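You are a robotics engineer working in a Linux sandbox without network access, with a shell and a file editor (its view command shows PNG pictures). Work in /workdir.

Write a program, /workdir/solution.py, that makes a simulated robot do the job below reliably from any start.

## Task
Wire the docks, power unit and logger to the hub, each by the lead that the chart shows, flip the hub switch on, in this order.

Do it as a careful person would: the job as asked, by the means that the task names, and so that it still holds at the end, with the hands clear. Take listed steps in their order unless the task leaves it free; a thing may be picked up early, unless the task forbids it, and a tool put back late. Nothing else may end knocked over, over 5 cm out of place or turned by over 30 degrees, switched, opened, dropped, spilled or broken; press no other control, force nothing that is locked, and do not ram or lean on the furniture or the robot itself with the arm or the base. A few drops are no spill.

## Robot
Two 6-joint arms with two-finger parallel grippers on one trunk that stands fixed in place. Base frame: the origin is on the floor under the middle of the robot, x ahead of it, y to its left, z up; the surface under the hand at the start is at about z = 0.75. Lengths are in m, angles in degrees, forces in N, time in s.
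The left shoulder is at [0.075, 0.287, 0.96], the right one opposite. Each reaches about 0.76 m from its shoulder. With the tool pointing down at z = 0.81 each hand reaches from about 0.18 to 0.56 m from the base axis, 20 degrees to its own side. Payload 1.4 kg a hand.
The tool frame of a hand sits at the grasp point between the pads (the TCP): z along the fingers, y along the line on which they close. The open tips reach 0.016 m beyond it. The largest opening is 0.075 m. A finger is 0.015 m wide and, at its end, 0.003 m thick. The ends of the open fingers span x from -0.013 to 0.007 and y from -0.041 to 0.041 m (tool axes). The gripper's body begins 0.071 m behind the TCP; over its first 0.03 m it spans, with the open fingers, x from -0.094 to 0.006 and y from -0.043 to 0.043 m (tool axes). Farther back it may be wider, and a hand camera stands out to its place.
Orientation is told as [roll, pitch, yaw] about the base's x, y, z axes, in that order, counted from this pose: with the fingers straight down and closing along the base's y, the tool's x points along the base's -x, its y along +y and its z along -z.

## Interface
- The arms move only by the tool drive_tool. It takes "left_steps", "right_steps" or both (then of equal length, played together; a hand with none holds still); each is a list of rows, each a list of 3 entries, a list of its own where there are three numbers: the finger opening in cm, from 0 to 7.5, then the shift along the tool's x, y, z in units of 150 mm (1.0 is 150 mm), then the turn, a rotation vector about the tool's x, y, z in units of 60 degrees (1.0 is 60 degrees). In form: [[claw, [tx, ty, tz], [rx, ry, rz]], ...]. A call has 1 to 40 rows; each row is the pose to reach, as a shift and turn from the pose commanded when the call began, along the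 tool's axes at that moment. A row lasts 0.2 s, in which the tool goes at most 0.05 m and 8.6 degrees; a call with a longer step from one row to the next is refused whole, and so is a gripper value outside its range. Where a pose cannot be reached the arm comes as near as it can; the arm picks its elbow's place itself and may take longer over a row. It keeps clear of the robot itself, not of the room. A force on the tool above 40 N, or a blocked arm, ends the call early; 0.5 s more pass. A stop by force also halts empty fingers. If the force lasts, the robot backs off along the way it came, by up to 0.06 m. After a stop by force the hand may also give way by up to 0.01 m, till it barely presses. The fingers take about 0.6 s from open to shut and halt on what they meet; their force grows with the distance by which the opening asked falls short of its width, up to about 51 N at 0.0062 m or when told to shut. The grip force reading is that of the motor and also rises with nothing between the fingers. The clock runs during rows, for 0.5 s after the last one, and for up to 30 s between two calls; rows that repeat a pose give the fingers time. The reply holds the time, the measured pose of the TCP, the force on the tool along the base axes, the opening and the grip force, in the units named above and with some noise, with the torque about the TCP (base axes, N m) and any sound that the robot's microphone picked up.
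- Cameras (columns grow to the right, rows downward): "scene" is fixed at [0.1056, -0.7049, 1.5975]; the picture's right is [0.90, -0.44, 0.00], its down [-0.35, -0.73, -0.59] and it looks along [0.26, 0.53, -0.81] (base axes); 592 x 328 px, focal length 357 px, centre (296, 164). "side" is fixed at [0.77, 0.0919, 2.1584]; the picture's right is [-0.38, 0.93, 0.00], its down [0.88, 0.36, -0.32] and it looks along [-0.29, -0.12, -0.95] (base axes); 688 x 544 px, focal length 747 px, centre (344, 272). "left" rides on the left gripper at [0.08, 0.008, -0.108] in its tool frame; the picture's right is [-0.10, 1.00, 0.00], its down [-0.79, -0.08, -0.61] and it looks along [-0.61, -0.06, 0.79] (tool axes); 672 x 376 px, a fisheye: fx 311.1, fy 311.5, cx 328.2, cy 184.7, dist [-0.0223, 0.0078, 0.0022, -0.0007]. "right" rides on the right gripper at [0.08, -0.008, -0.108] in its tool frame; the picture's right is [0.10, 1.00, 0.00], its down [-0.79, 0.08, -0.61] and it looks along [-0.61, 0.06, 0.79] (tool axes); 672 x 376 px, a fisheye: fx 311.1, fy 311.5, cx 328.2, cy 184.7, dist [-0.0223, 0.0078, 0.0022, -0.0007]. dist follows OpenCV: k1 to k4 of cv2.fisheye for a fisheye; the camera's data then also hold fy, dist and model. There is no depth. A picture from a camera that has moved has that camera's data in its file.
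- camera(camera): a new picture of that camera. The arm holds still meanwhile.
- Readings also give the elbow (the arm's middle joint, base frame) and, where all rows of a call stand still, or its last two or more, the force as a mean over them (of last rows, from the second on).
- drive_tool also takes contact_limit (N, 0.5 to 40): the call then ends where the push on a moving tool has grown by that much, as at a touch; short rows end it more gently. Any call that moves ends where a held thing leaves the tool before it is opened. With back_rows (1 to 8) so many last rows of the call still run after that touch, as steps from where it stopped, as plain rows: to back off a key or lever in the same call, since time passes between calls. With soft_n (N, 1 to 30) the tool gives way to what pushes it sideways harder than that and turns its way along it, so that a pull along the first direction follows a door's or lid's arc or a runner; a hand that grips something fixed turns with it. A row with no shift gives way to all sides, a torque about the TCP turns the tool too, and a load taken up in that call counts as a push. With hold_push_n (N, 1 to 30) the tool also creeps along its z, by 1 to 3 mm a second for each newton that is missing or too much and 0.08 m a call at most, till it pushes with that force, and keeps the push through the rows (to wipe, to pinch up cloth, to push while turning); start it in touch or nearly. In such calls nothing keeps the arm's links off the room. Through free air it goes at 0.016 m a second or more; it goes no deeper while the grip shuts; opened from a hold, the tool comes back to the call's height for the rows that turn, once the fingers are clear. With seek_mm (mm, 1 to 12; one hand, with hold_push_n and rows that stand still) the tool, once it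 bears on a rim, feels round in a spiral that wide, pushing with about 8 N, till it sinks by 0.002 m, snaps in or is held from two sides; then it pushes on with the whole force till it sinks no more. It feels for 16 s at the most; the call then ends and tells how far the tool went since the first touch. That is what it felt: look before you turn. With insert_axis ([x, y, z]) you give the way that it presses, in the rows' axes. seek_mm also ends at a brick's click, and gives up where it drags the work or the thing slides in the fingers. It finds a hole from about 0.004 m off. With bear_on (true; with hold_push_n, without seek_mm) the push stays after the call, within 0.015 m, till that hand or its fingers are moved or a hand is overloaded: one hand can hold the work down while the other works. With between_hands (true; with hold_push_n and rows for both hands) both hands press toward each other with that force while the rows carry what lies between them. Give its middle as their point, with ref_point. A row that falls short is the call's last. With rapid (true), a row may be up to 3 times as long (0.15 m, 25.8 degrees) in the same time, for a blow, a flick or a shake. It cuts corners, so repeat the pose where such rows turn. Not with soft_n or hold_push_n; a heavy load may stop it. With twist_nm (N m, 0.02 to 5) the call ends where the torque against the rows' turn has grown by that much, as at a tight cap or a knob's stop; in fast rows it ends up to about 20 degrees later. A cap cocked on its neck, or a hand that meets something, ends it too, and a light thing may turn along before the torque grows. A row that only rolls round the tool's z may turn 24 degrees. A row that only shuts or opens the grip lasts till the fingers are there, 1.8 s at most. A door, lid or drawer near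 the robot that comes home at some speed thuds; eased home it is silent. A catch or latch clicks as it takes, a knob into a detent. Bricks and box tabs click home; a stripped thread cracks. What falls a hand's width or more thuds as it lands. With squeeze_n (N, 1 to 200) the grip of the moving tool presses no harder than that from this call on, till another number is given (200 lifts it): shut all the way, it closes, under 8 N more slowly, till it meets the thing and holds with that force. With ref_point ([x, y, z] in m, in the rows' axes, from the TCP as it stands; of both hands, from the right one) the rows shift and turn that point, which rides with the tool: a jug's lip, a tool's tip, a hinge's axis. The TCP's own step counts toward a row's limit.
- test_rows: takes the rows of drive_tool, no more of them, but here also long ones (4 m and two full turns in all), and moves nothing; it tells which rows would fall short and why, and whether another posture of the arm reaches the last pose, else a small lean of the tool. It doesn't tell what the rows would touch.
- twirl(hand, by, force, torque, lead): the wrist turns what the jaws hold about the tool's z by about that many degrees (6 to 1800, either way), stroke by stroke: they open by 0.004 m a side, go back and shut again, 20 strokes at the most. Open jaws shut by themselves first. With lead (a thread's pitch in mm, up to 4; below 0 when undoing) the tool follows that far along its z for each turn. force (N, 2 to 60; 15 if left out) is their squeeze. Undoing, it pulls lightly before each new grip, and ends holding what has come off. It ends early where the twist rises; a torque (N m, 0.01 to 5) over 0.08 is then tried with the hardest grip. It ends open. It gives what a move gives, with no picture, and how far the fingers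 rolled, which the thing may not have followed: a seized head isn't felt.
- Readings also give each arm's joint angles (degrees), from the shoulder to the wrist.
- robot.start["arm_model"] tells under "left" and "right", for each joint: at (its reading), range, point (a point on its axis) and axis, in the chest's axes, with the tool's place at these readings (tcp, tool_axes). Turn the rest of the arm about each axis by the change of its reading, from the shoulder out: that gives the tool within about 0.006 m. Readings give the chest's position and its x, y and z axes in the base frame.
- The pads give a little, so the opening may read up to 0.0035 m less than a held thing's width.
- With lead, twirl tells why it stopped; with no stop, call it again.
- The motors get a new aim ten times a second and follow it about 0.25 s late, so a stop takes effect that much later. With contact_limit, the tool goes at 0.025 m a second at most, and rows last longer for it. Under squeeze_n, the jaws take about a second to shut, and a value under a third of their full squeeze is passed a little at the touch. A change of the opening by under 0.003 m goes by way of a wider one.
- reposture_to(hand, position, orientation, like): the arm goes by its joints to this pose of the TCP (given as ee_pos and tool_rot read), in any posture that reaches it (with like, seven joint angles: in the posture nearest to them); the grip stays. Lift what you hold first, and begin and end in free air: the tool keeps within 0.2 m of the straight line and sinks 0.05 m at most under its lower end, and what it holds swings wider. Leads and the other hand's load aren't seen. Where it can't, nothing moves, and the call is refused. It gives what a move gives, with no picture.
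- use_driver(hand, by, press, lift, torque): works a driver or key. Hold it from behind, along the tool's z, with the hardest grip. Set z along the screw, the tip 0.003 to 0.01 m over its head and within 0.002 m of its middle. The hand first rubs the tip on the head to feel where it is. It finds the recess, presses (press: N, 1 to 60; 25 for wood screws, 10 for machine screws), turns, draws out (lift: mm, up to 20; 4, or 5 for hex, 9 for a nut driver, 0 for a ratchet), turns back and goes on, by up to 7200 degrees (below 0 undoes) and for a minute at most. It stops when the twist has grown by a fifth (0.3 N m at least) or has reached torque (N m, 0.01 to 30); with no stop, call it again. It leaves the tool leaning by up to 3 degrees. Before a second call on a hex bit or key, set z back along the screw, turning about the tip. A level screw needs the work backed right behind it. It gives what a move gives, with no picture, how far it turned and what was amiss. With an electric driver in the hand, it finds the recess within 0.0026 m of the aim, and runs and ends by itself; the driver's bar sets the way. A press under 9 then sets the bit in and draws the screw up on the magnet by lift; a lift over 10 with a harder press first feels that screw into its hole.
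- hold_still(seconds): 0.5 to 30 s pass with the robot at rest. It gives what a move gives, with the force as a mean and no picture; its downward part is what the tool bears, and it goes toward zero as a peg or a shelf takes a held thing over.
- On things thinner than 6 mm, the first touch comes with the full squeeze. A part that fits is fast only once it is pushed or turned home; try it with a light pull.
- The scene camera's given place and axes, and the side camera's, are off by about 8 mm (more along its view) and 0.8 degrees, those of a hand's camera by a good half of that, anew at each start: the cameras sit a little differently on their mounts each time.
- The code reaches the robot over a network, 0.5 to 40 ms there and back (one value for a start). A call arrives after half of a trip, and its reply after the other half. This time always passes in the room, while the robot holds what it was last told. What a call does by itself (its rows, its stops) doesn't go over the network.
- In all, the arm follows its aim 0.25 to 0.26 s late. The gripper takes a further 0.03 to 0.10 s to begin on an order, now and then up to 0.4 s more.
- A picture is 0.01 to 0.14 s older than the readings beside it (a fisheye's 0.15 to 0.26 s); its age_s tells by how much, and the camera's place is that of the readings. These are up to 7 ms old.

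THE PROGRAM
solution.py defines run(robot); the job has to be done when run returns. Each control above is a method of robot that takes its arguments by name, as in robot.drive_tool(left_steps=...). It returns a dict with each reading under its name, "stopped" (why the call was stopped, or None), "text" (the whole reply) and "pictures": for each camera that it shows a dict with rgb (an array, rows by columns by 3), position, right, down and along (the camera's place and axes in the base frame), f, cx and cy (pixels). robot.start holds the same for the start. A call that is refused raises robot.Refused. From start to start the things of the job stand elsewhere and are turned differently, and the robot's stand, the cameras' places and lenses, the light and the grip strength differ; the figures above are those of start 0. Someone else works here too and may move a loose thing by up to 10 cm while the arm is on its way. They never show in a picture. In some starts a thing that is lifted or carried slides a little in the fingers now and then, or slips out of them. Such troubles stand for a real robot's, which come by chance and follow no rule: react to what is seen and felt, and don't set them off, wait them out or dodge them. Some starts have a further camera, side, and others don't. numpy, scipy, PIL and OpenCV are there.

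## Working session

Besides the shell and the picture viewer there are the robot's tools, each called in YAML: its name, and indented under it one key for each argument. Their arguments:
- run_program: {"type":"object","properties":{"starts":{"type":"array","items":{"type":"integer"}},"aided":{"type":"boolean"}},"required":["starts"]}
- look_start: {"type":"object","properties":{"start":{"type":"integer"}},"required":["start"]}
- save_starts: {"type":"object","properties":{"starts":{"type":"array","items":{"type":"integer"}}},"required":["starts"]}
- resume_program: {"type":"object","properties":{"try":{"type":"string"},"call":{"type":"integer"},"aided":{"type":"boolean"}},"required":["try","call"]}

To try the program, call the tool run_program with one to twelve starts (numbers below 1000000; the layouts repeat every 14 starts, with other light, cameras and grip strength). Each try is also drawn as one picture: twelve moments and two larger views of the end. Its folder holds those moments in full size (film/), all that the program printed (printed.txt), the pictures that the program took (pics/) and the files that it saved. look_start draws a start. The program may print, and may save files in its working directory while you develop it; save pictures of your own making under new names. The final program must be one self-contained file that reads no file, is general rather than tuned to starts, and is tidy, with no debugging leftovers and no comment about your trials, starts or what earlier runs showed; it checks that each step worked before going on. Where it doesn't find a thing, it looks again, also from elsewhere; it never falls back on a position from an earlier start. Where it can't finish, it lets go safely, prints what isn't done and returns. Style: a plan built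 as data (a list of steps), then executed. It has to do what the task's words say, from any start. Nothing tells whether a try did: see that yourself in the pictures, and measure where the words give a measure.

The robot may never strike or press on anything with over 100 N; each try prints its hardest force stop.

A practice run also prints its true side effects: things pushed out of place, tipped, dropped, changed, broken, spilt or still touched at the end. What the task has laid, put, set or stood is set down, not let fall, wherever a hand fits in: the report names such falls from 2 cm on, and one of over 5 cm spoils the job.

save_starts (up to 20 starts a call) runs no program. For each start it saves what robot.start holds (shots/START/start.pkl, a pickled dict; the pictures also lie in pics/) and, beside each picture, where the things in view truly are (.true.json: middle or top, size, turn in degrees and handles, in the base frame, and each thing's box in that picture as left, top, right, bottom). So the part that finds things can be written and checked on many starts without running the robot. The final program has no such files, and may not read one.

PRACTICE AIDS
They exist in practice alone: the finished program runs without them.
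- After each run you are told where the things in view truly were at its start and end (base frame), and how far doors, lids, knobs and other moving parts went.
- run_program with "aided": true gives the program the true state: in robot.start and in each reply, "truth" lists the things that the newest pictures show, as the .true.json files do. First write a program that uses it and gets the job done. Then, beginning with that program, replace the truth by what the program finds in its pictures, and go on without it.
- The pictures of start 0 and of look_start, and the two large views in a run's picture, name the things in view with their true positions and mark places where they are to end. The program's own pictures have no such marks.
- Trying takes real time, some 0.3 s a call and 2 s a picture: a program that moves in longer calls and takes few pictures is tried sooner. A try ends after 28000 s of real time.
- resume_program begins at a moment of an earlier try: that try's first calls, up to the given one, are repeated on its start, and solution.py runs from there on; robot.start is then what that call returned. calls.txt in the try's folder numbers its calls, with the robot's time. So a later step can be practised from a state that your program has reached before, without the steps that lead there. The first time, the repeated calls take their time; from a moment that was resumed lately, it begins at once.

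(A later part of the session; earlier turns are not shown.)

```bash
cd /workdir; sed -n 1,380p src/g_job.py
```

```text
# ---------------------------------------------------------------- the job

LEARNING_POSES = [(-0.09, 0.06, 0.18, 0, 12), (-0.04, 0.12, 0.13, -20, 10), (-0.05, 0.1, 0.1, 0, 30),
                  (-0.03, 0.05, 0.09, -40, 35), (0, 0.1, 0.1, -70, 25), (-0.02, 0.05, 0.1, 20, 35),
                  (-0.12, 0.05, 0.12, -10, 15)]
FLEX = 0.00035  # how far the arm yields unseen for each newton that it presses with
# For each try at a socket: the way along which the tip first pushes leads aside, how wide it feels round, the hardest press.
TRIES = [(None, 0.004, 14), (None, 0.006, 14), (X, 0.005, 18), (Y, 0.007, 22), (-X, 0.006, 22)]
PAD_GIVE = 0.001
LEAST_FILL = {**dict.fromkeys(DOCK_Y, 0.2), "black": 0.5, "white": -0.45}
LEAST_SHARPNESS = 0.41


def from_above(sights):
    return -6 * sights[:, 2]


def staleness(sights, used):
    """How much these lines of sight resemble those that were used."""
    return sum(np.exp(-(degrees_between(sights, sight) / 25) ** 2) for sight in used)


def pinched(plug, pose, gap):
    """Where the pads bring a plug that was at this pose in the hand, and which of its axes they close along."""
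    near_metal = (pose.inv() @ PAD)[2] > -0.01  # there a gap that fits the wrong side means that only the metal is held
    misfit = np.abs(gap + PAD_GIVE - plug.size) + (np.abs(pose.R[1, :2]) < 0.45) * (1 if near_metal else 0.0003)
    if misfit.min() > 0.0018:
        raise Trouble(f"the fingers are {1000 * gap:.1f} mm apart, which does not fit the plug")
    side, along = misfit.argmin(), unit(pose.z * [1, 0, 1])
    across = np.copysign(1, pose.R[1, side]) * Y
    return Pose.from_axes(pose @ MIDDLE * [1, 0, 1] + BODY / 2 * along, np.cross(across, along) if side else across, along), side


class Job:
    """The steps of the plan.

    ends lists the plugs that belong into sockets so far. seated holds, for each socket that is done,
    its load and the plug's pose.
    """

    def __init__(self, robot):
        self.rig, self.planner = Rig(robot), None
        self.arms, self.ends, self.seated, self.arches = self.rig.arms, [], {}, {}

    @property
    def holder(self):
        return next((arm for arm in self.arms.values() if arm.load), None)

    def calibrate(self):
        """Lets each hand find the devices from many sides, which tells where the hand truly is."""
        for arm in self.arms.values():
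            arm.rest()
        for hand, arm in self.arms.items():
            side, pictures = SIDE[hand], []
            arm.model.terms[18:21] = arm.other.model.terms[18:21]
            for x, y, z, yaw, lean in takewhile(lambda _: len(arm.model.sightings) < ENOUGH_SIGHTINGS, LEARNING_POSES * 2):
                tools = Pose([x, side * y, z], tool_axes(side * yaw, lean)).shifted(np.linspace(0, -0.12, 9)[:, None] * X)
                with suppress(Trouble):
                    arm.travel(tools[np.minimum(arm.model.room(tools), 6).argmax()])
                pictures.append(arm.look())
                note(hand, pictures[-1].quality, tw(pictures[-1].pose.minus(pictures[-1].guess)))  #D
            for y in (0.05, 0.3):
                arm.travel(arm.viewpoint(np.array([-0.16, side * y, 0]), 0.3, from_above, alone=True)[1])
                pictures.append(arm.look())
            if len(arm.model.sightings) < ENOUGH_SIGHTINGS:
                raise Trouble(f"the {hand} camera did not find the devices")
            arm.model.learn_tips(pictures, arm.gap)
            note(hand, len(arm.model.sightings), mm(arm.model.terms[:3]), np.degrees(arm.model.terms[3:12]).round(1), mm(arm.model.terms[18:21]))  #D
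            arm.opening = 0.025
            arm.rest()
        self.planner = Planner(self.rig)

    def look_at(self, target, distance, liking):
        options = [(*arm.viewpoint(target, distance, liking, alone=True), arm) for arm in self.arms.values()]
        _, tool, arm = min(options, key=lambda option: option[0] + 0.5 * option[2].resting)
        if tool is None:
            raise Trouble("no hand can get a view of that place")
        arm.other.rest()
        arm.travel(tool)
        return arm.look()

    def find(self, load, leniency):
        """Looks for the loose plug, first where it is expected; returns its pose and pictures of it."""
        places = [spot for spot in SURVEY if not load.fast or norm(spot - load.far) < CORD + 0.05]
        for spot in [load.spot, *sorted(places, key=lambda spot: norm(spot - load.spot))]:
            above = self.look_at(spot + 0.03 * Z, 0.27, from_above)
            found = search_plugs(load.plug, load.colour, [above], load.may_lie_at, 4)
            note('search', load.colour, mm(spot), above.quality, [(round(s), mm(p @ MIDDLE).round().tolist()) for s, p in found])  #D
            for score, guess in found[:2]:
                if score > (8 if load.colour == "white" else 20) and load.may_lie_at(guess @ MIDDLE):
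                    pose, pictures = self.inspect(load, guess, above, leniency)
                    if pictures:
                        return pose, [above, *pictures]
                    load.strike(guess @ MIDDLE, 2)
                    load.strike(pose @ MIDDLE, 3)
        load.strikes = NOWHERE
        raise Lost(f"the {load.colour} lead's {load.plug.name} plug was not found")

    def trace(self, load, pose, pictures):
        """Notes the course of a lead that stands in a socket and has its loose plug at this pose."""
        if load.fast:
            self.rig.lead = trace_lead(slack_lead(pose @ CORD_END, -pose.z, load.far, Z), load.colour, pictures)[3:]

    def inspect(self, load, pose, above, leniency):
        """Takes a close look at what may be the plug. Returns its pose, and two pictures if it is."""
        ray, pictures, convincing, spurned = unit(pose @ MIDDLE - above.pose.p), [above], None, []
        kinds = (USB_A, USB_C) if load.colour in DOCK_Y and not load.fast else (load.plug,)
        least_fill = LEAST_FILL[load.colour] - 3 * leniency
        pose = pose.shifted(ray * max((pose @ MIDDLE)[2] - 0.015, 0) / max(-ray[2], 0.3))
        self.trace(load, pose, pictures)

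        def framed(picture):
            return picture.sees(picture.project(pose @ (1.3 * load.plug.corners)), norm(pose.p - picture.pose.p) - 0.02).mean() > 0.84

        def aslant(sights):
            apart = sum(np.minimum(degrees_between(sights, pose.p - picture.pose.p), 40) / 12 for picture in pictures + spurned)
            steep = np.minimum(-sights[:, 2], 0.65 if pictures else 1)
            return apart + 5 * steep - 1.5 * np.abs(sights @ pose.z) - np.maximum(sights[:, 1], 0)

        def along_ray(spots):
            return load.may_lie_at(spots) & (norm(np.cross(spots - above.pose.p, ray)) < 0.025)

        for _ in range(3):
            pictures = [picture for picture in pictures if framed(picture)][-1:]
            pictures.append(self.look_at(pose @ MIDDLE, 0.2, aslant))
            starts = [pose] + [pose for _, pose in search_plugs(load.plug, load.colour, pictures, along_ray, 1)]
            views = [View(picture, load.colour, starts[-1] @ MIDDLE) for picture in pictures]
            fits = [(*fit_resting(plug, views, starts), plug) for plug in kinds]
            pose, _, plug = max(fits, key=lambda fit: fit[1])
            fill, sharpness = np.transpose([view.agreement(plug, pose) for view in views])
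            note('inspect', plug.name, desc(pose), [round(f[1]) for f in fits], np.round([fill, sharpness], 2).T.tolist(), pictures[-1].quality)  #D
            show('inspect', views, plug, pose, starts[-1])  #D
            if not load.may_lie_at(pose @ MIDDLE):
                break
            if framed(pictures[-1]) and (fill[-1] < least_fill or sharpness[-1] < LEAST_SHARPNESS - leniency):
                if convincing is None:
                    break
                pose, convincing, spurned = convincing, None, [pictures.pop()]
            elif framed(pictures[-1]) and sharpness[-1] > 0.57:
                convincing = pose
            if sum(map(framed, pictures)) == 2 and fill[0] > least_fill - 0.4 and sharpness[0] > LEAST_SHARPNESS - 0.07 - leniency:
                return pose, pictures if plug is load.plug else None
        return pose, None

    def pick(self, load, leniency):
        plug = load.plug
        pose, pictures = self.find(load, leniency)
        load.twist, load.far = 0.0, load.far if load.fast else None
        load.follow(pose)
        load.socket = max(load.sockets, key=lambda socket: norm(SOCKETS[socket] - load.far))
        self.trace(load, pose, pictures)
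        move = self.planner.plan(load, pose, pictures=pictures[1:])
        if not move:
            raise Lost(f"the {load.colour} plug lies where no hand can take it")
        arm, grip = move["arm"], pose.inv() @ move["tool"]
        arm.other.rest()
        arm.opening = move["width"] + move["play"]
        arm.travel(above_table(move["tool"], arm.opening).backed(STAND_OFF))
        arm.failures.append((arm.model.joints(move["tool"]), 25))
        load.strike(pose @ MIDDLE, 1)
        views = [View(picture, load.colour, pose @ MIDDLE, slack=slack)
                 for picture, slack in zip([*pictures[1:], arm.look()], (0.0015, 0.001, 0.0003))]
        pose = fit_plug(plug, views, pose, [0.0015, 0.0015, 0.0015, 4, 4, 8], resting(plug))[0]
        fill, sharpness = views[-1].agreement(plug, pose)
        note('pregrasp', desc(pose), np.round([fill, sharpness], 2), 'grip slant', degrees_between(grip.z, Z).round(), mm(grip @ PAD), mm(arm.opening), 'roll', np.degrees(np.arcsin((pose @ grip).y[2])).round())  #D
        show('pregrasp', views, plug, pose, pose)  #D
        if fill < LEAST_FILL[load.colour] - 0.5 or sharpness < LEAST_SHARPNESS - 0.1 - leniency:
            raise Trouble(f"the {load.colour} plug is no longer where it was")
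        wide, tool = (above_table(pose @ grip, opening) for opening in (arm.opening, move["width"] + SNUG))
        arm.settle(wide.backed(0.015), 0.0015, tries=3)
        arm.settle(wide.backed(0.004), 0.0015, 0.5, tries=1)
        if norm(wide.p - tool.p) > 0.0008:
            arm.drive([arm.model.joints(wide) + arm.sag])
            arm.grip(move["width"] + SNUG)
        if (tool @ FINGERTIP)[2] < 0.008:
            arm.drive([arm.pressing(tool.backed(-0.002), FINGERTIP, -force * Z) + arm.sag for force in (0, 1, 2)])
        else:
            arm.settle(tool, shake=0.5, tries=1)
        note('at grasp', tw(arm.pose.minus(tool)))  #D
        gap = arm.grip(0)
        note('gap', mm(gap))  #D
        load.pose, arm.load = pinched(plug, tool.inv() @ pose, gap)[0], load
        load.doubt, load.suspect, load.moves, load.strikes = 2.2, False, 0, load.strikes[:-1]
        arm.failures.pop()
        arm.slide(tool.backed(STAND_OFF))

    def fit_in_hand(self, arm, views, may_turn):
        """The plug's pose in the hand. It seldom slides and hardly ever turns, so these need strong evidence."""
        load, fits = arm.load, []
        guess, side = pinched(load.plug, load.pose, arm.gap)
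        cases = [(guess, 0.001 * load.doubt, 1.6 * load.doubt, 0), (guess, 0.0045, 3, 12)]
        cases += [(guess, 0.005, 18, 18), (guess, 0.005, 18, 18), (guess @ END_FOR_END, 0.003, 12, 30)] * may_turn
        for start, slide, turn, handicap in cases:
            loose = np.arange(3) != side
            pose, score = fit_plug(load.plug, views, start, np.concatenate([np.where(loose, slide, 0.0004), np.where(loose, 1.5, turn)]))
            fits.append((score - handicap * (len(views) / 2) ** 0.5, pose))
        pose = max(fits, key=lambda fit: fit[0])[1]
        agreement = np.array([view.agreement(load.plug, pose) for view in views[-2:]])  #D
        note('measure', arm.hand, mm(arm.gap), mm(pose @ MIDDLE - load.pose @ MIDDLE), np.degrees(pose.minus(load.pose)[3:]).round(1), 'slant', degrees_between(pose.z, Z).round(), [round(f[0]) for f in fits], agreement.round(2).tolist(), [v.picture.quality for v in views[-2:]])  #D
        show('measure', views[-2:], load.plug, pose, guess)  #D
        return pose

    def measure(self, arm, sights=None):
        """Finds how the plug sits in the hand, by both hands' cameras, and returns their pictures.

        sights is given where the other hand watches from the side. Only then can a turn be told,
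        and a great change is looked at from a second side before it is believed.
        """
        load, views = arm.load, []
        while True:
            pictures = [arm.look(), arm.other.look()]
            views += [View(picture, load.colour, load.pose @ MIDDLE, pictures[0].tool, slack, in_hand=True)
                      for picture, slack in zip(pictures, (0.0003, 0.0013))]
            pose = self.fit_in_hand(arm, views, may_turn=sights is not None)
            if sights is None or len(views) > 2 or pose.angle_to(load.pose) < 10 and norm(pose.p - load.pose.p) < 0.005:
                load.pose, load.doubt = pose, 1
                return pictures
            self.watch(arm, sights)

    def locate(self, load, pictures, slacks):
        """Where the plug in hand is on the bench, by the pictures that measured it."""
        pose = pictures[0].tool @ load.pose
        views = [View(picture, load.colour, pose @ MIDDLE, slack=slack, in_hand=True) for picture, slack in zip(pictures, slacks)]
        return fit_plug(load.plug, views, pose, [0.0012, 0.0012, 0.0012, 1, 1, 1])[0]

    def hand_over(self, giver, step):
        load, taker, grips = giver.load, giver.other, step["grips"]
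        plug, width = load.plug, float(grip_gap(load.plug, grips[0]))
        tool = step["place"] @ load.pose.inv()
        if giver.nearness(giver.model.joints(tool)) > 1 + giver.nearness(giver.model.joints(tool), alone=True):
            taker.rest()
        giver.travel(tool)
        taker.opening = width + PLAY
        taker.travel((giver.pose @ load.pose @ grips[step["station"]]).backed(STAND_OFF))
        pictures = self.measure(giver)
        pose, load.suspect = self.locate(load, pictures, (0.001, 0.0001)), True
        costs = squeeze(hands_apart(plug, load.pose.inv(), grips)) + step["onward"]
        note('handover', costs.round(1), step['station'])  #D
        if not costs.min() < step["onward"][step["station"]] + 12:
            raise Trouble("there is no room on the plug for the other hand")
        grip = grips[costs.argmin()]
        tool = taker.pose @ pictures[1].tool.inv() @ pose @ grip
        taker.failures.append((taker.model.joints(tool), 25))
        taker.settle(tool.backed(0.025), 0.0012, tries=3)
        taker.settle(tool, 0.001, 0.5, tries=2)
        glance(self.rig, 'meet')  #D
        taken = pinched(plug, grip.inv(), taker.grip(0))[0]
        note('taken', mm(taker.gap), tw(taker.pose.minus(tool)))  #D
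        taker.failures.pop()
        leaving = giver.pose.backed(STAND_OFF)
        load.pose, load.doubt, load.suspect = taken, 1.7, False
        giver.load, taker.load = None, load
        giver.grip(giver.gap + PLAY)
        giver.slide(leaving)
        self.measure(taker)
        giver.back_off()

    def in_plain_view(self, colour, points, sights):
        """For each line of sight, the share of the points that are not hidden and have nothing of this colour behind them."""
        alike = self.rig.boxes[[colour in paints for paints in self.rig.paints]]
        return 1 - np.mean([hidden(point - 0.012 * sights, point - sights, self.rig.boxes)
                            | hidden(point + 0.015 * sights, point + sights, alike) for point in points], 0)

    def watch(self, arm, sights):
        """Lets the other hand look from the side at the plug in this one, along a new line of sight that is added to sights."""
        load, watcher = arm.load, arm.other
        points = arm.pose @ load.pose @ np.outer([0.01, -0.002, -0.014], Z)
        leads = np.vstack([self.rig.lead[3:], self.rig.cords])

        def sideways(lines):
            crossed = np.exp(-(degrees_between(lines[:, None], points[1] - leads).min(1) / 12) ** 2)
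            return (4 * np.minimum(np.abs(lines @ arm.pose.y), 0.8) - 6 * np.maximum(np.abs(lines[:, 2] + 0.42) - 0.15, 0)
                    + 3 * self.in_plain_view(load.colour, points, lines) - 2 * staleness(lines, sights) - crossed)

        cost, tool = watcher.viewpoint(points[0], 0.225, sideways, alone=False)
        note('watch', round(cost, 1), 'twist', round(load.twist), unit(points[0] - tool @ LENS).round(2), watcher.risk(watcher.model.joints(tool)).round(1))  #D
        if tool is None:
            raise Trouble("the other hand cannot get a view of the plug")
        watcher.travel(tool)
        sights.append(points[0] - tool @ LENS)
        glance(self.rig, 'hover')  #D

    def aim_at(self, arm, seat, sights):
        """Measures the plug against its socket. Returns the tool's pose with the tip at the mouth, and the tip in the tool's frame."""
        load = arm.load
        for _ in range(3):
            before, pictures = load.pose, self.measure(arm, sights)
            corners = pictures[0].tool @ load.pose @ load.plug.corners
            slacks = [0.0002 if centre_on_mouth(picture, load.socket, corners) else slack
                      for picture, slack in zip(pictures, (0.0004, 0.0008))]
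            carried = arm.pose.inv() @ self.locate(load, pictures, slacks)
            tool, tip = seat.backed(load.plug.tip[2]) @ carried.inv(), carried @ load.plug.tip
            note('aim', slacks, *[getattr(p, 'mouth', None) for p in pictures], 'refit', mm(arm.pose @ tip - pictures[0].tool @ load.pose @ load.plug.tip), 'off', mm(arm.pose @ tip - seat.p))  #D
            if before.angle_to(load.pose) < 6:
                break
            if self.planner.seating(arm, load.plug, seat, Pose.join([load.pose.inv()])) > 12:
                raise Trouble(f"the {load.colour} plug has turned in the fingers")
            arm.settle(tool.shifted(0.012 * Z), point=tip, tries=1)
        return tool, tip

    def insert(self, arm, seat):
        load, sights = arm.load, []
        tool = seat.backed(load.plug.tip[2]) @ load.pose.inv()
        descent = arm.model.joints(tool.shifted([0.05 * Z, 0 * Z]))
        if (arm.nearness(descent) - arm.nearness(descent, alone=True)).max() > 1:
            arm.other.rest()
        arm.travel(tool.shifted(0.045 * Z))
        arm.settle(tool.shifted(0.012 * Z), tries=1)
        for attempt, (sweep, width, hardest) in enumerate(TRIES):
            if attempt % 2 == 0:
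                self.watch(arm, sights)
            tool, tip = self.aim_at(arm, seat, sights)
            if sweep is not None:
                way = tool.shifted([0.012 * (Z - sweep), 0.002 * Z - 0.012 * sweep, 0.002 * Z + 0.012 * sweep])
                arm.drive(arm.model.joints(way) + arm.sag, 0.006)
            if self.press(arm, tool, tip, width, hardest):
                return self.let_go(arm, seat)
            arm.settle(tool.shifted(0.01 * Z), point=tip, tries=1)
        arm.failures.append((arm.q, 25))
        raise Trouble(f"the {load.colour} plug did not go into the socket {load.socket}")

    def press(self, arm, tool, tip, width, hardest):
        """Presses the plug's tip down from this pose. Returns whether it snapped in.

        If need be the tip feels round for the socket. A plug that jams on its way in is let align itself
        in a light grip, and is then rocked.
        """
        load, length = arm.load, arm.load.plug.tip[2]

        def pushing(depth, force, aside=0 * X, tilt=0 * X):
            pose = tool.turned(spin(tilt), tip).shifted(width * aside - depth * Z)
            return arm.pressing(pose, tip, 1.5 * aside - force * Z) + arm.sag

        def sunk(force):
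            way = tool @ tip - arm.pose @ tip
            return way[2] - FLEX * force if norm(way[:2]) < 0.0035 + width else -1

        def home(way):
            said = arm.drive(way + [pushing(0.005, 4), pushing(0.006, 6)], pressing=True)
            note(name, mm(arm.pose @ tip - tool @ tip), 'snap' in said, arm.reading('force'))  #D
            for force in range(10, hardest + 1, 4):
                if "snap" in said or "blocked" in said or sunk(force - 4) < (-0.0005 if force == 10 else 0.0005):
                    break
                said = arm.drive([pushing(length, force)] * 2, pressing=True)
                note('home', force, mm(arm.pose @ tip - tool @ tip), 'snap' in said, arm.reading('force'))  #D
            return "snap" in said

        radii = np.concatenate([np.linspace(0.3, 1.1, round(4200 * width)), [0.6, 0.3]])
        spiral = about(Z, RANDOM.uniform(0, 360) + 51.0 * np.arange(len(radii))) @ X * radii[:, None]
        straight = [pushing(depth, force) for depth, force in ((0, 0), (0.002, 0), (0.003, 1), (0.004, 2))]
        arm.settle(tool.shifted(0.003 * Z), 0.0007, point=tip)
        name = 'press'  #D
        if home(straight):
            return True
        name = 'wiggle'  #D
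        if home([pushing(0.004, 2, aside) for aside in spiral]):
            return True
        arm.drive([pushing(0.005, 2)] * 2, pressing=True)
        note('relaxed', mm(sunk(2)))  #D
        if sunk(2) > 0.002:
            arm.drive([arm.q + arm.sag] * 2)
            arm.grip(0, rows=5, squeeze_n=3)
            arm.grip(0, rows=5, squeeze_n=200)
            tilts = 0.07 * about(Z, 60.0 * np.arange(12)) @ X + 0.04 * np.cos(2.4 * np.arange(12))[:, None] * Z
            said = arm.drive([pushing(0.7 * length, 6)] + [pushing(length, 11, tilt=tilt) for tilt in tilts], pressing=True)
            note('rocked', mm(arm.pose @ tip - tool @ tip), 'snap' in said, mm(arm.gap))  #D
            name = 'again'  #D
            if "snap" in said or home([]):
                return True
        show('missed', [View(a.look(), arm.load.colour, tool @ tip) for a in (arm, arm.other)], arm.load.plug, arm.pose @ arm.load.pose, tool)  #D
        load.doubt = 2
        arm.drive(straight[1::-1] + [pushing(-0.005, -2)])
        return False

    def let_go(self, arm, seat):
        """Leaves the plug in its socket."""
        load = arm.load
        load.follow(seat)
        self.seated[load.socket], arm.load = (load, seat), None
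        if load.fast:
```

```bash
cd /workdir; sed -n 381,750p src/g_job.py
```

```text
            self.arches[load.colour], self.rig.lead = self.rig.lead[::2], NOWHERE
        self.note_obstacles()
        self.release(arm)
        glance(self.rig, 'done')  #D

    @staticmethod
    def release(arm):
        """Stops pressing, opens the fingers and draws them out."""
        arm.drive([arm.q + arm.sag] * 2)
        leaving = arm.pose.backed(0.04)
        arm.grip(arm.gap + 0.01)
        arm.slide(leaving)
        if arm.nearness(arm.model.joints(leaving.backed(0.1))) > 1:
            arm.other.rest()
        arm.back_off()

    def note_obstacles(self):
        rig, plugs = self.rig, self.seated.values()
        rig.boxes = np.vstack([FIXTURES] + [[*seat.p[:2] - load.plug.size / 2, 0, *seat.p[:2] + load.plug.size / 2, seat.p[2] - CORD_END[2]]
                                            for load, seat in plugs])
        rig.paints = FIXTURE_PAINT + [[load.colour] for load, _ in plugs]
        rig.cords = np.vstack([NOWHERE, *self.arches.values()])
        rig.spans = np.array([rig.spans[0]] + [[seat @ CORD_END for load, seat in plugs if load.colour == colour] for colour in self.arches])

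    def forget(self, socket):
        """Notes that this socket is empty again."""
        self.arches.pop(self.seated.pop(socket)[0].colour, None)
        self.note_obstacles()

    def take_seated(self, socket):
        """Grips the plug in this socket, in such a way that it can be pressed home. Returns the arm, or None if no plug is there."""
        (load, seat), grips = self.seated[socket], self.planner.grips
        costs = {arm: self.planner.seating(arm, load.plug, seat, grips) + weakness(load.plug, grips) for arm in self.arms.values()}
        arm = min(costs, key=lambda arm: costs[arm].min())
        if not np.isfinite(costs[arm].min()):
            raise Trouble(f"no hand can take the plug in the socket {socket}")
        grip = grips[np.unravel_index(costs[arm].argmin(), costs[arm].shape)]
        tool = seat @ grip
        note('unplug', socket, arm.hand, round(costs[arm].min(), 1))  #D
        arm.other.rest()
        arm.opening = float(grip_gap(load.plug, grip)) + PLAY
        arm.travel(tool.backed(STAND_OFF))
        arm.failures.append((arm.model.joints(tool), 25))
        show('take', [View(arm.look(), load.colour, seat.p)], load.plug, seat, seat)  #D
        arm.look()
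        arm.settle(tool.backed(0.025), 0.0012, tries=3)
        arm.settle(tool, 0.001, 0.5, tries=2)
        note('gap in socket', mm(arm.grip(0)))  #D
        if arm.grip(0) < 0.002:
            self.release(arm)
            return None
        pinched(load.plug, grip.inv(), arm.gap)
        arm.failures.pop()
        return arm

    def unplug(self, socket):
        """Takes a plug out of its socket again, and returns it as a load."""
        (seated, seat), arm, pops = self.seated[socket], self.take_seated(socket), self.rig.pops
        load = Load(self.rig, seated.colour, seated.plug, [socket])
        if arm:
            tool = arm.model.tool(arm.aim_q - arm.sag)
            arm.drive([arm.pressing(tool.shifted(height * Z), PAD, force * Z) + arm.sag
                       for height, force in ((0.001, 3), (0.003, 6), (0.006, 8), (0.012, 8), (0.025, 6), (0.04, 0))])
            glance(self.rig, 'unplugged')  #D
            if self.rig.pops == pops and arm.gap < 0.002:
                raise Trouble(f"the fingers slid off the plug in the socket {socket}")
            self.rig.pops = max(self.rig.pops - 1, pops)
        self.forget(socket)
        load.spot, load.far, load.handled = seat.p * [1, 1, 0], seated.far, True
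        if arm:
            load.pose, arm.load = pinched(load.plug, tool.inv() @ seat, arm.gap)[0], load
            self.lay_out(arm)
        return load

    def lay_out(self, arm):
        """Lifts the lead until it hangs, so that its far end comes down in the open, well away from the socket."""
        load, socket = arm.load, SOCKETS[arm.load.socket]
        aside = np.sqrt(0.24 ** 2 - (socket[0] + 0.14) ** 2)
        far = min((np.array([-0.14, socket[1] + side * aside, 0]) for side in (1, -1)),
                  key=lambda far: norm(far - load.far) + (abs(far[1]) > 0.33))
        turns = Rotation.random(4000, random_state=RANDOM).as_matrix()
        plugs = Pose(far + 0.3 * Z + 0.06 * turns[..., 2], turns)
        tools = plugs @ load.pose.inv()
        costs = (self.planner.hold_cost(arm, tools) + 3 * np.maximum(-plugs.z[:, 2], 0) + 2 * tools.z[:, 2]
                 - 2 * plugs.z @ unit(socket - far) + 0.005 * np.abs(arm.model.joints(tools) - arm.q).max(-1))
        note('lay out', mm(load.far), mm(far), round(costs.min(), 1), plugs.z[costs.argmin()].round(2))  #D
        if np.isfinite(costs.min()):
            arm.other.rest()
            arm.travel(tools[costs.argmin()])
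            self.rig.call("hold_still", seconds=1.5)
            glance(self.rig, 'hanging')  #D
            load.far, load.twist = far, 0.0

    def lay_down(self, arm):
        """Sets the plug down in front of the hub, so that a loose lead lies straight and well within the table's edge."""
        load, count = arm.load, 3000
        tools = Pose(RANDOM.uniform([-0.17, -0.3, 0], [-0.09, 0.3, 0], (count, 3)),
                     tool_axes(RANDOM.uniform(-180, 180, count), RANDOM.uniform(-35, 50, count)))
        tools = above_table(tools.shifted((0.007 - (tools @ load.pose @ load.plug.corners)[..., 2].min(1))[:, None] * Z), arm.gap + PLAY)
        plugs = tools @ load.pose
        costs = (self.planner.hold_cost_near(arm, tools, arm.gap + PLAY) + load.strain(plugs.shifted(0.04 * Z))
                 + 3 * np.abs(plugs.z[:, 2]) + 2 * dot(plugs.z, unit(load.far - plugs.p)) + 5 * norm(tools.p - arm.pose.p))
        if not load.fast:
            tails = plugs @ (-CORD * Z)
            costs += 5 * norm(tails - load.far) + 60 * norm(np.maximum(np.abs(tails[:, :2] + [0.12, 0]) - [0.04, 0.42], 0))
        tool = tools[costs.argmin()]
        note('lay down', desc(plugs[costs.argmin()]), round(costs.min(), 1))  #D
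        if not np.isfinite(costs.min()):
            raise Trouble(f"there is no place to set the {load.colour} plug down")
        arm.other.rest()
        arm.travel(tool.backed(STAND_OFF))
        arm.slide(tool)
        arm.load = None
        arm.grip(arm.gap + PLAY)
        arm.slide(tool.backed(STAND_OFF))

    def get_clear(self):
        """After trouble: opens the empty hands, and takes both away from what they are near."""
        for arm in sorted(self.arms.values(), key=lambda arm: arm.load is not None):
            if arm.load and arm.grip(0) < 0.001:
                arm.load = None
            if not arm.load and arm.opening < 0.005:
                arm.grip(min(max(arm.gap + PLAY, 0.02), OPEN))
            ways = [arm.pose.backed(0.05), arm.pose.shifted(0.04 * Z), arm.pose.backed(0.02)][bool(arm.load):]
            for way in ways if arm.nearness(arm.q) > 3 else []:
                with suppress(Trouble):
                    if arm.model.room(way) > 1:
                        arm.slide(way)
                        break

    def empty_hands(self):
        """Sets down what a hand holds."""
        for _ in range(3):
            self.get_clear()
            with suppress(Trouble):
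                return self.holder and self.lay_down(self.holder)

    def advance(self, arm, setbacks):
        """Takes the plug in hand one move nearer to its socket. One that sits badly is set down, to be picked up anew."""
        load = arm.load
        fits = np.abs(arm.gap + PAD_GIVE - load.plug.size).min() < 0.0018 and load.moves < 9 and setbacks < 4
        load.moves += 1
        if fits and load.suspect:
            load.suspect, load.doubt, sights = False, 2, []
            self.watch(arm, sights)
            self.measure(arm, sights)
        move = fits and self.planner.plan(load, arm.pose @ load.pose, arm)
        if not move:
            self.lay_down(arm)
        elif move["passes"]:
            self.hand_over(arm, move["passes"][0])
        else:
            self.insert(arm, move["seat"])

    def plug_in(self, load, leniency):
        """Brings one end of a lead into its socket, trying again after trouble."""
        setbacks = picks = searches = 0
        while load.socket not in self.seated:
            if setbacks > 7 or not self.holder and (picks == 5 or searches > (not load.fast)):
                raise Trouble(f"the {load.colour} plug did not get into the socket {load.socket}")
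            try:
                if self.holder:
                    self.advance(self.holder, setbacks)
                    continue
                setbacks, picks = 0, picks + 1
                self.pick(load, leniency + 0.05 * searches)
                way = load.far - SOCKETS[load.socket]
                if not load.fast and (load.handled or norm(way) < 0.17 or way[0] > 0):
                    self.lay_out(self.holder)
                load.handled = True
            except Trouble as trouble:
                note('TROUBLE', trouble)  #D
                glance(self.rig, 'trouble')  #D
                self.get_clear()
                setbacks, searches = setbacks + 1, searches + isinstance(trouble, Lost)

    def sureness(self, socket):
        """How well a plug is seen in this socket: above zero it seems to be there."""
        (load, seat), seen, sharpness = self.seated[socket], [], []
        points = seat.p + np.array([[0.004], [0.014], [0.024]]) * Z

        def plainly(sights):
            return (4 * self.in_plain_view(load.colour, points, sights) - 5 * np.maximum(-sights[:, 2] - 0.6, 0)
                    - 3 * staleness(sights, seen))

        while len(seen) < 2 and not np.sum(sharpness) > 0.6:
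            picture = self.look_at(points[1], 0.22, plainly)
            seen.append(points[1] - picture.pose.p)
            view = View(picture, load.colour, points[1] + 0.02 * unit(-seen[-1]))
            sharpness.append(view.agreement(load.plug, seat)[1])
            note('seated?', socket, np.round(sharpness, 2), np.round(view.agreement(load.plug, seat)[0], 2))  #D
            show('sure', [view], load.plug, seat, seat)  #D
        return np.mean(sharpness) - (0.37 if load.colour == "white" else 0.45)

    def press_home(self, socket):
        """Grips the plug in this socket and presses it. Returns whether it had come out, or was loose."""
        arm = self.take_seated(socket)
        if not arm:
            self.forget(socket)
            return True
        tool = arm.model.tool(arm.aim_q - arm.sag)
        said = arm.drive([arm.pressing(tool.shifted(-0.00025 * force * Z), PAD, -force * Z) + arm.sag
                          for force in (3, 6, 10, 13, 13, 13)], pressing=True)
        self.release(arm)
        return "snap" in said

    def check_plugs(self):
        """Accounts for the plugs that were heard to come out, by trying the doubtful ones: ill seen, small, or near the noise."""
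        sureness = {socket: self.sureness(socket) - 0.1 * (load.plug is USB_C) + 0.8 * min(norm(seat.p - self.rig.popped_at), 0.25)
                    for socket, (load, seat) in self.seated.items() if self.rig.pops}
        note('sureness', {s: round(v, 2) for s, v in sureness.items()}) if sureness else 0  #D
        for socket in sorted(sureness, key=sureness.get)[:self.rig.pops + 5]:
            try:
                if self.rig.pops and self.press_home(socket):
                    self.rig.pops -= 1
            except Trouble as trouble:
                note('TROUBLE', trouble)  #D
                self.get_clear()
                if self.sureness(socket) < -0.03:
                    self.forget(socket)
                    self.rig.pops -= 1
        self.rig.pops = 0

    def next_load(self, undone, failures):
        """The plug to see to next. After every other failure that is the lead's other one, even if it is in its socket."""
        ends = [end for end in undone if end[0] == undone[0][0]]
        colour, plug, _ = ends[failures % len(ends)]
        load = Load(self.rig, colour, plug, [socket for _, kind, socket in ends if kind is plug])
        for socket, (mate, seat) in self.seated.items():
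            if mate.colour == colour and failures % 2:
                return self.unplug(socket)
            if mate.colour == colour:
                load.spot, load.far, load.fast = (SOCKETS[load.socket] if mate.fast else mate.far) * [1, 1, 0], seat @ CORD_END, True
        load.handled = failures > 0
        return load

    def wire(self, colour, *ends):
        """Joins two sockets by a lead."""
        self.ends += [(colour, plug, socket) for plug, socket in ends]
        self.mend()

    def mend(self):
        """Puts in every plug that is due and is not in its socket, including those that come out meanwhile."""
        failures = 0
        for _ in range(16):
            try:
                self.check_plugs()
                undone = [end for end in self.ends if end[2] not in self.seated]
                if not undone:
                    return
                note('-----', *[getattr(a, 'name', a) for a in undone[0]], failures > 0)  #D
                self.plug_in(self.next_load(undone, failures), 0.04 * (failures > 1))
                failures = 0
                for arm in self.arms.values():
                    arm.failures.clear()
                save_state(self)  #D
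            except Trouble as trouble:
                note('STUCK', trouble)  #D
                failures += 1
                self.empty_hands()
                if self.holder or failures > 5:
                    raise
        raise Trouble("plugs keep coming out")

    def find_knob(self, seen):
        """The middle of the top of the switch's knob. seen lists the lines of sight along which it was hidden."""
        target = KNOB_ON - KNOB_TRAVEL / 2
        picture = self.look_at(target, 0.2, lambda sights: 4 * sights @ [0.5, 0, -0.85] - 3 * staleness(sights, seen))
        spots = KNOB_ON + 0.001 * np.array([[x, y, 0] for x in range(-19, 7) for y in range(-4, 5)])
        inside = RANDOM.uniform([-0.0065, -0.007, -0.013], [0.0065, 0.007, 0], (400, 3))
        match = picture.sample(picture.project(spots[:, None] + inside), picture.likeness("orange")).mean(1)
        note('knob', mm(spots[match.argmax()]), match.max().round(2), picture.quality)  #D
        if match.max() < 0.45 - 0.06 * len(seen):
            seen.append(target - picture.pose.p)
            raise Trouble("the switch was not seen")
        return spots[match.argmax()]

    def slide_knob(self, knob, way, force):
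        """Takes the knob between two fingers and slides it this far along x."""
        turns = tool_axes(RANDOM.uniform(-12, 12, 300), RANDOM.uniform(25, 50, 300))
        tools, opening = Pose(knob + 0.001 * Z - turns @ PAD, turns), KNOB[4] - KNOB[1] + 0.01
        costs = {arm: self.planner.hold_cost_near(arm, tools, opening) + np.abs(tools.y[:, 0]) * 20
                 + arm.crowding(arm.model.joints(tools.shifted(way * X))) for arm in self.arms.values()}
        arm = min(costs, key=lambda arm: costs[arm].min())
        tool = tools[costs[arm].argmin()]
        note('slide', arm.hand, costs[arm].min().round(1), tool.z.round(2))  #D
        if not np.isfinite(costs[arm].min()):
            raise Trouble("no hand can get at the switch")
        arm.other.rest()
        arm.opening = opening
        arm.travel(tool.backed(STAND_OFF))
        arm.settle(tool.backed(0.02), 0.0015, tries=3)
        arm.settle(tool, 0.0015, 0.5, tries=2)
        if arm.grip(0) < 0.008:
            raise Trouble("the fingers missed the switch")
        ahead = np.sign(way) * X
        arm.drive([arm.pressing(tool.shifted(share * (way * X + 0.002 * ahead)), PAD, share ** 0.5 * force * ahead) + arm.sag
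                   for share in (0.1, 0.25, 0.4, 0.55, 0.7, 0.85, 1, 1)], pressing=True)
        note('slid', mm(arm.gap), tw(arm.pose.minus(tool)), arm.reading('force'))  #D
        glance(self.rig, 'switch')  #D
        self.release(arm)

    def set_switch(self, goal):
        """Slides the knob until it is seen at this end of its travel."""
        slides, seen = 0, []
        while slides < 5 and len(seen) < 5:
            try:
                knob = self.find_knob(seen)
                way = goal[0] - knob[0]
                if way * np.sign(goal[0] - KNOB_ON[0] + KNOB_TRAVEL[0] / 2) < (0.0018 if slides < 2 else 0.0035):
                    return
                slides += 1
                self.slide_knob(knob, way, 2 + 2 * slides)
            except Trouble as trouble:
                note('TROUBLE', trouble)  #D
                self.get_clear()
        raise Trouble("the switch could not be set")

    def switch_on(self):
        """Ends with the switch on and the hands clear. If that pulls a plug out, it is put back with the switch off."""
        for _ in range(3):
            self.withdraw()
            self.mend()
            self.set_switch(KNOB_ON)
            self.withdraw()
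            if not self.rig.pops:
                return
            self.set_switch(KNOB_ON - KNOB_TRAVEL)
        raise Trouble("plugs keep coming out")

    def withdraw(self):
        """Takes both hands, empty, out of the way."""
        self.empty_hands()
        for arm in [*self.arms.values()] * 3:
            with suppress(Trouble):
                arm.rest()

    def let_go_safely(self):
        """Ends a job that cannot be finished: sets down or lets go of what is held, and withdraws."""
        with suppress(Trouble):
            self.empty_hands()
            if self.holder:
                self.holder.grip(OPEN / 2)
                self.holder.load = None
            self.withdraw()


PLAN = [
    ("calibrate",),
    ("wire", "yellow", (USB_A, "2"), (USB_C, "yellow dock")),
    ("wire", "green", (USB_A, "3"), (USB_C, "green dock")),
    ("wire", "red", (USB_A, "1"), (USB_C, "red dock")),
    ("wire", "blue", (USB_A, "4"), (USB_C, "blue dock")),
    ("wire", "black", (BARREL, "POWER"), (BARREL, "power unit")),
    ("wire", "white", (USB_B, "DATA"), (USB_B, "logger")),
    ("switch_on",),
]


def run(robot):
    job = Job(robot)
    for index, (step, *arguments) in enumerate(PLAN):
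        try:
            getattr(job, step)(*arguments)
        except Trouble as trouble:
            job.let_go_safely()
            print(f"Stopped: {trouble}. Not done:", ", ".join(" ".join(left[:2]) for left in PLAN[index:]))
            print("Sockets still empty:", ", ".join(socket for socket in SOCKETS if socket not in job.seated) or "none")
            return
    print("All six leads snapped in at both ends, and the switch is on.")
```

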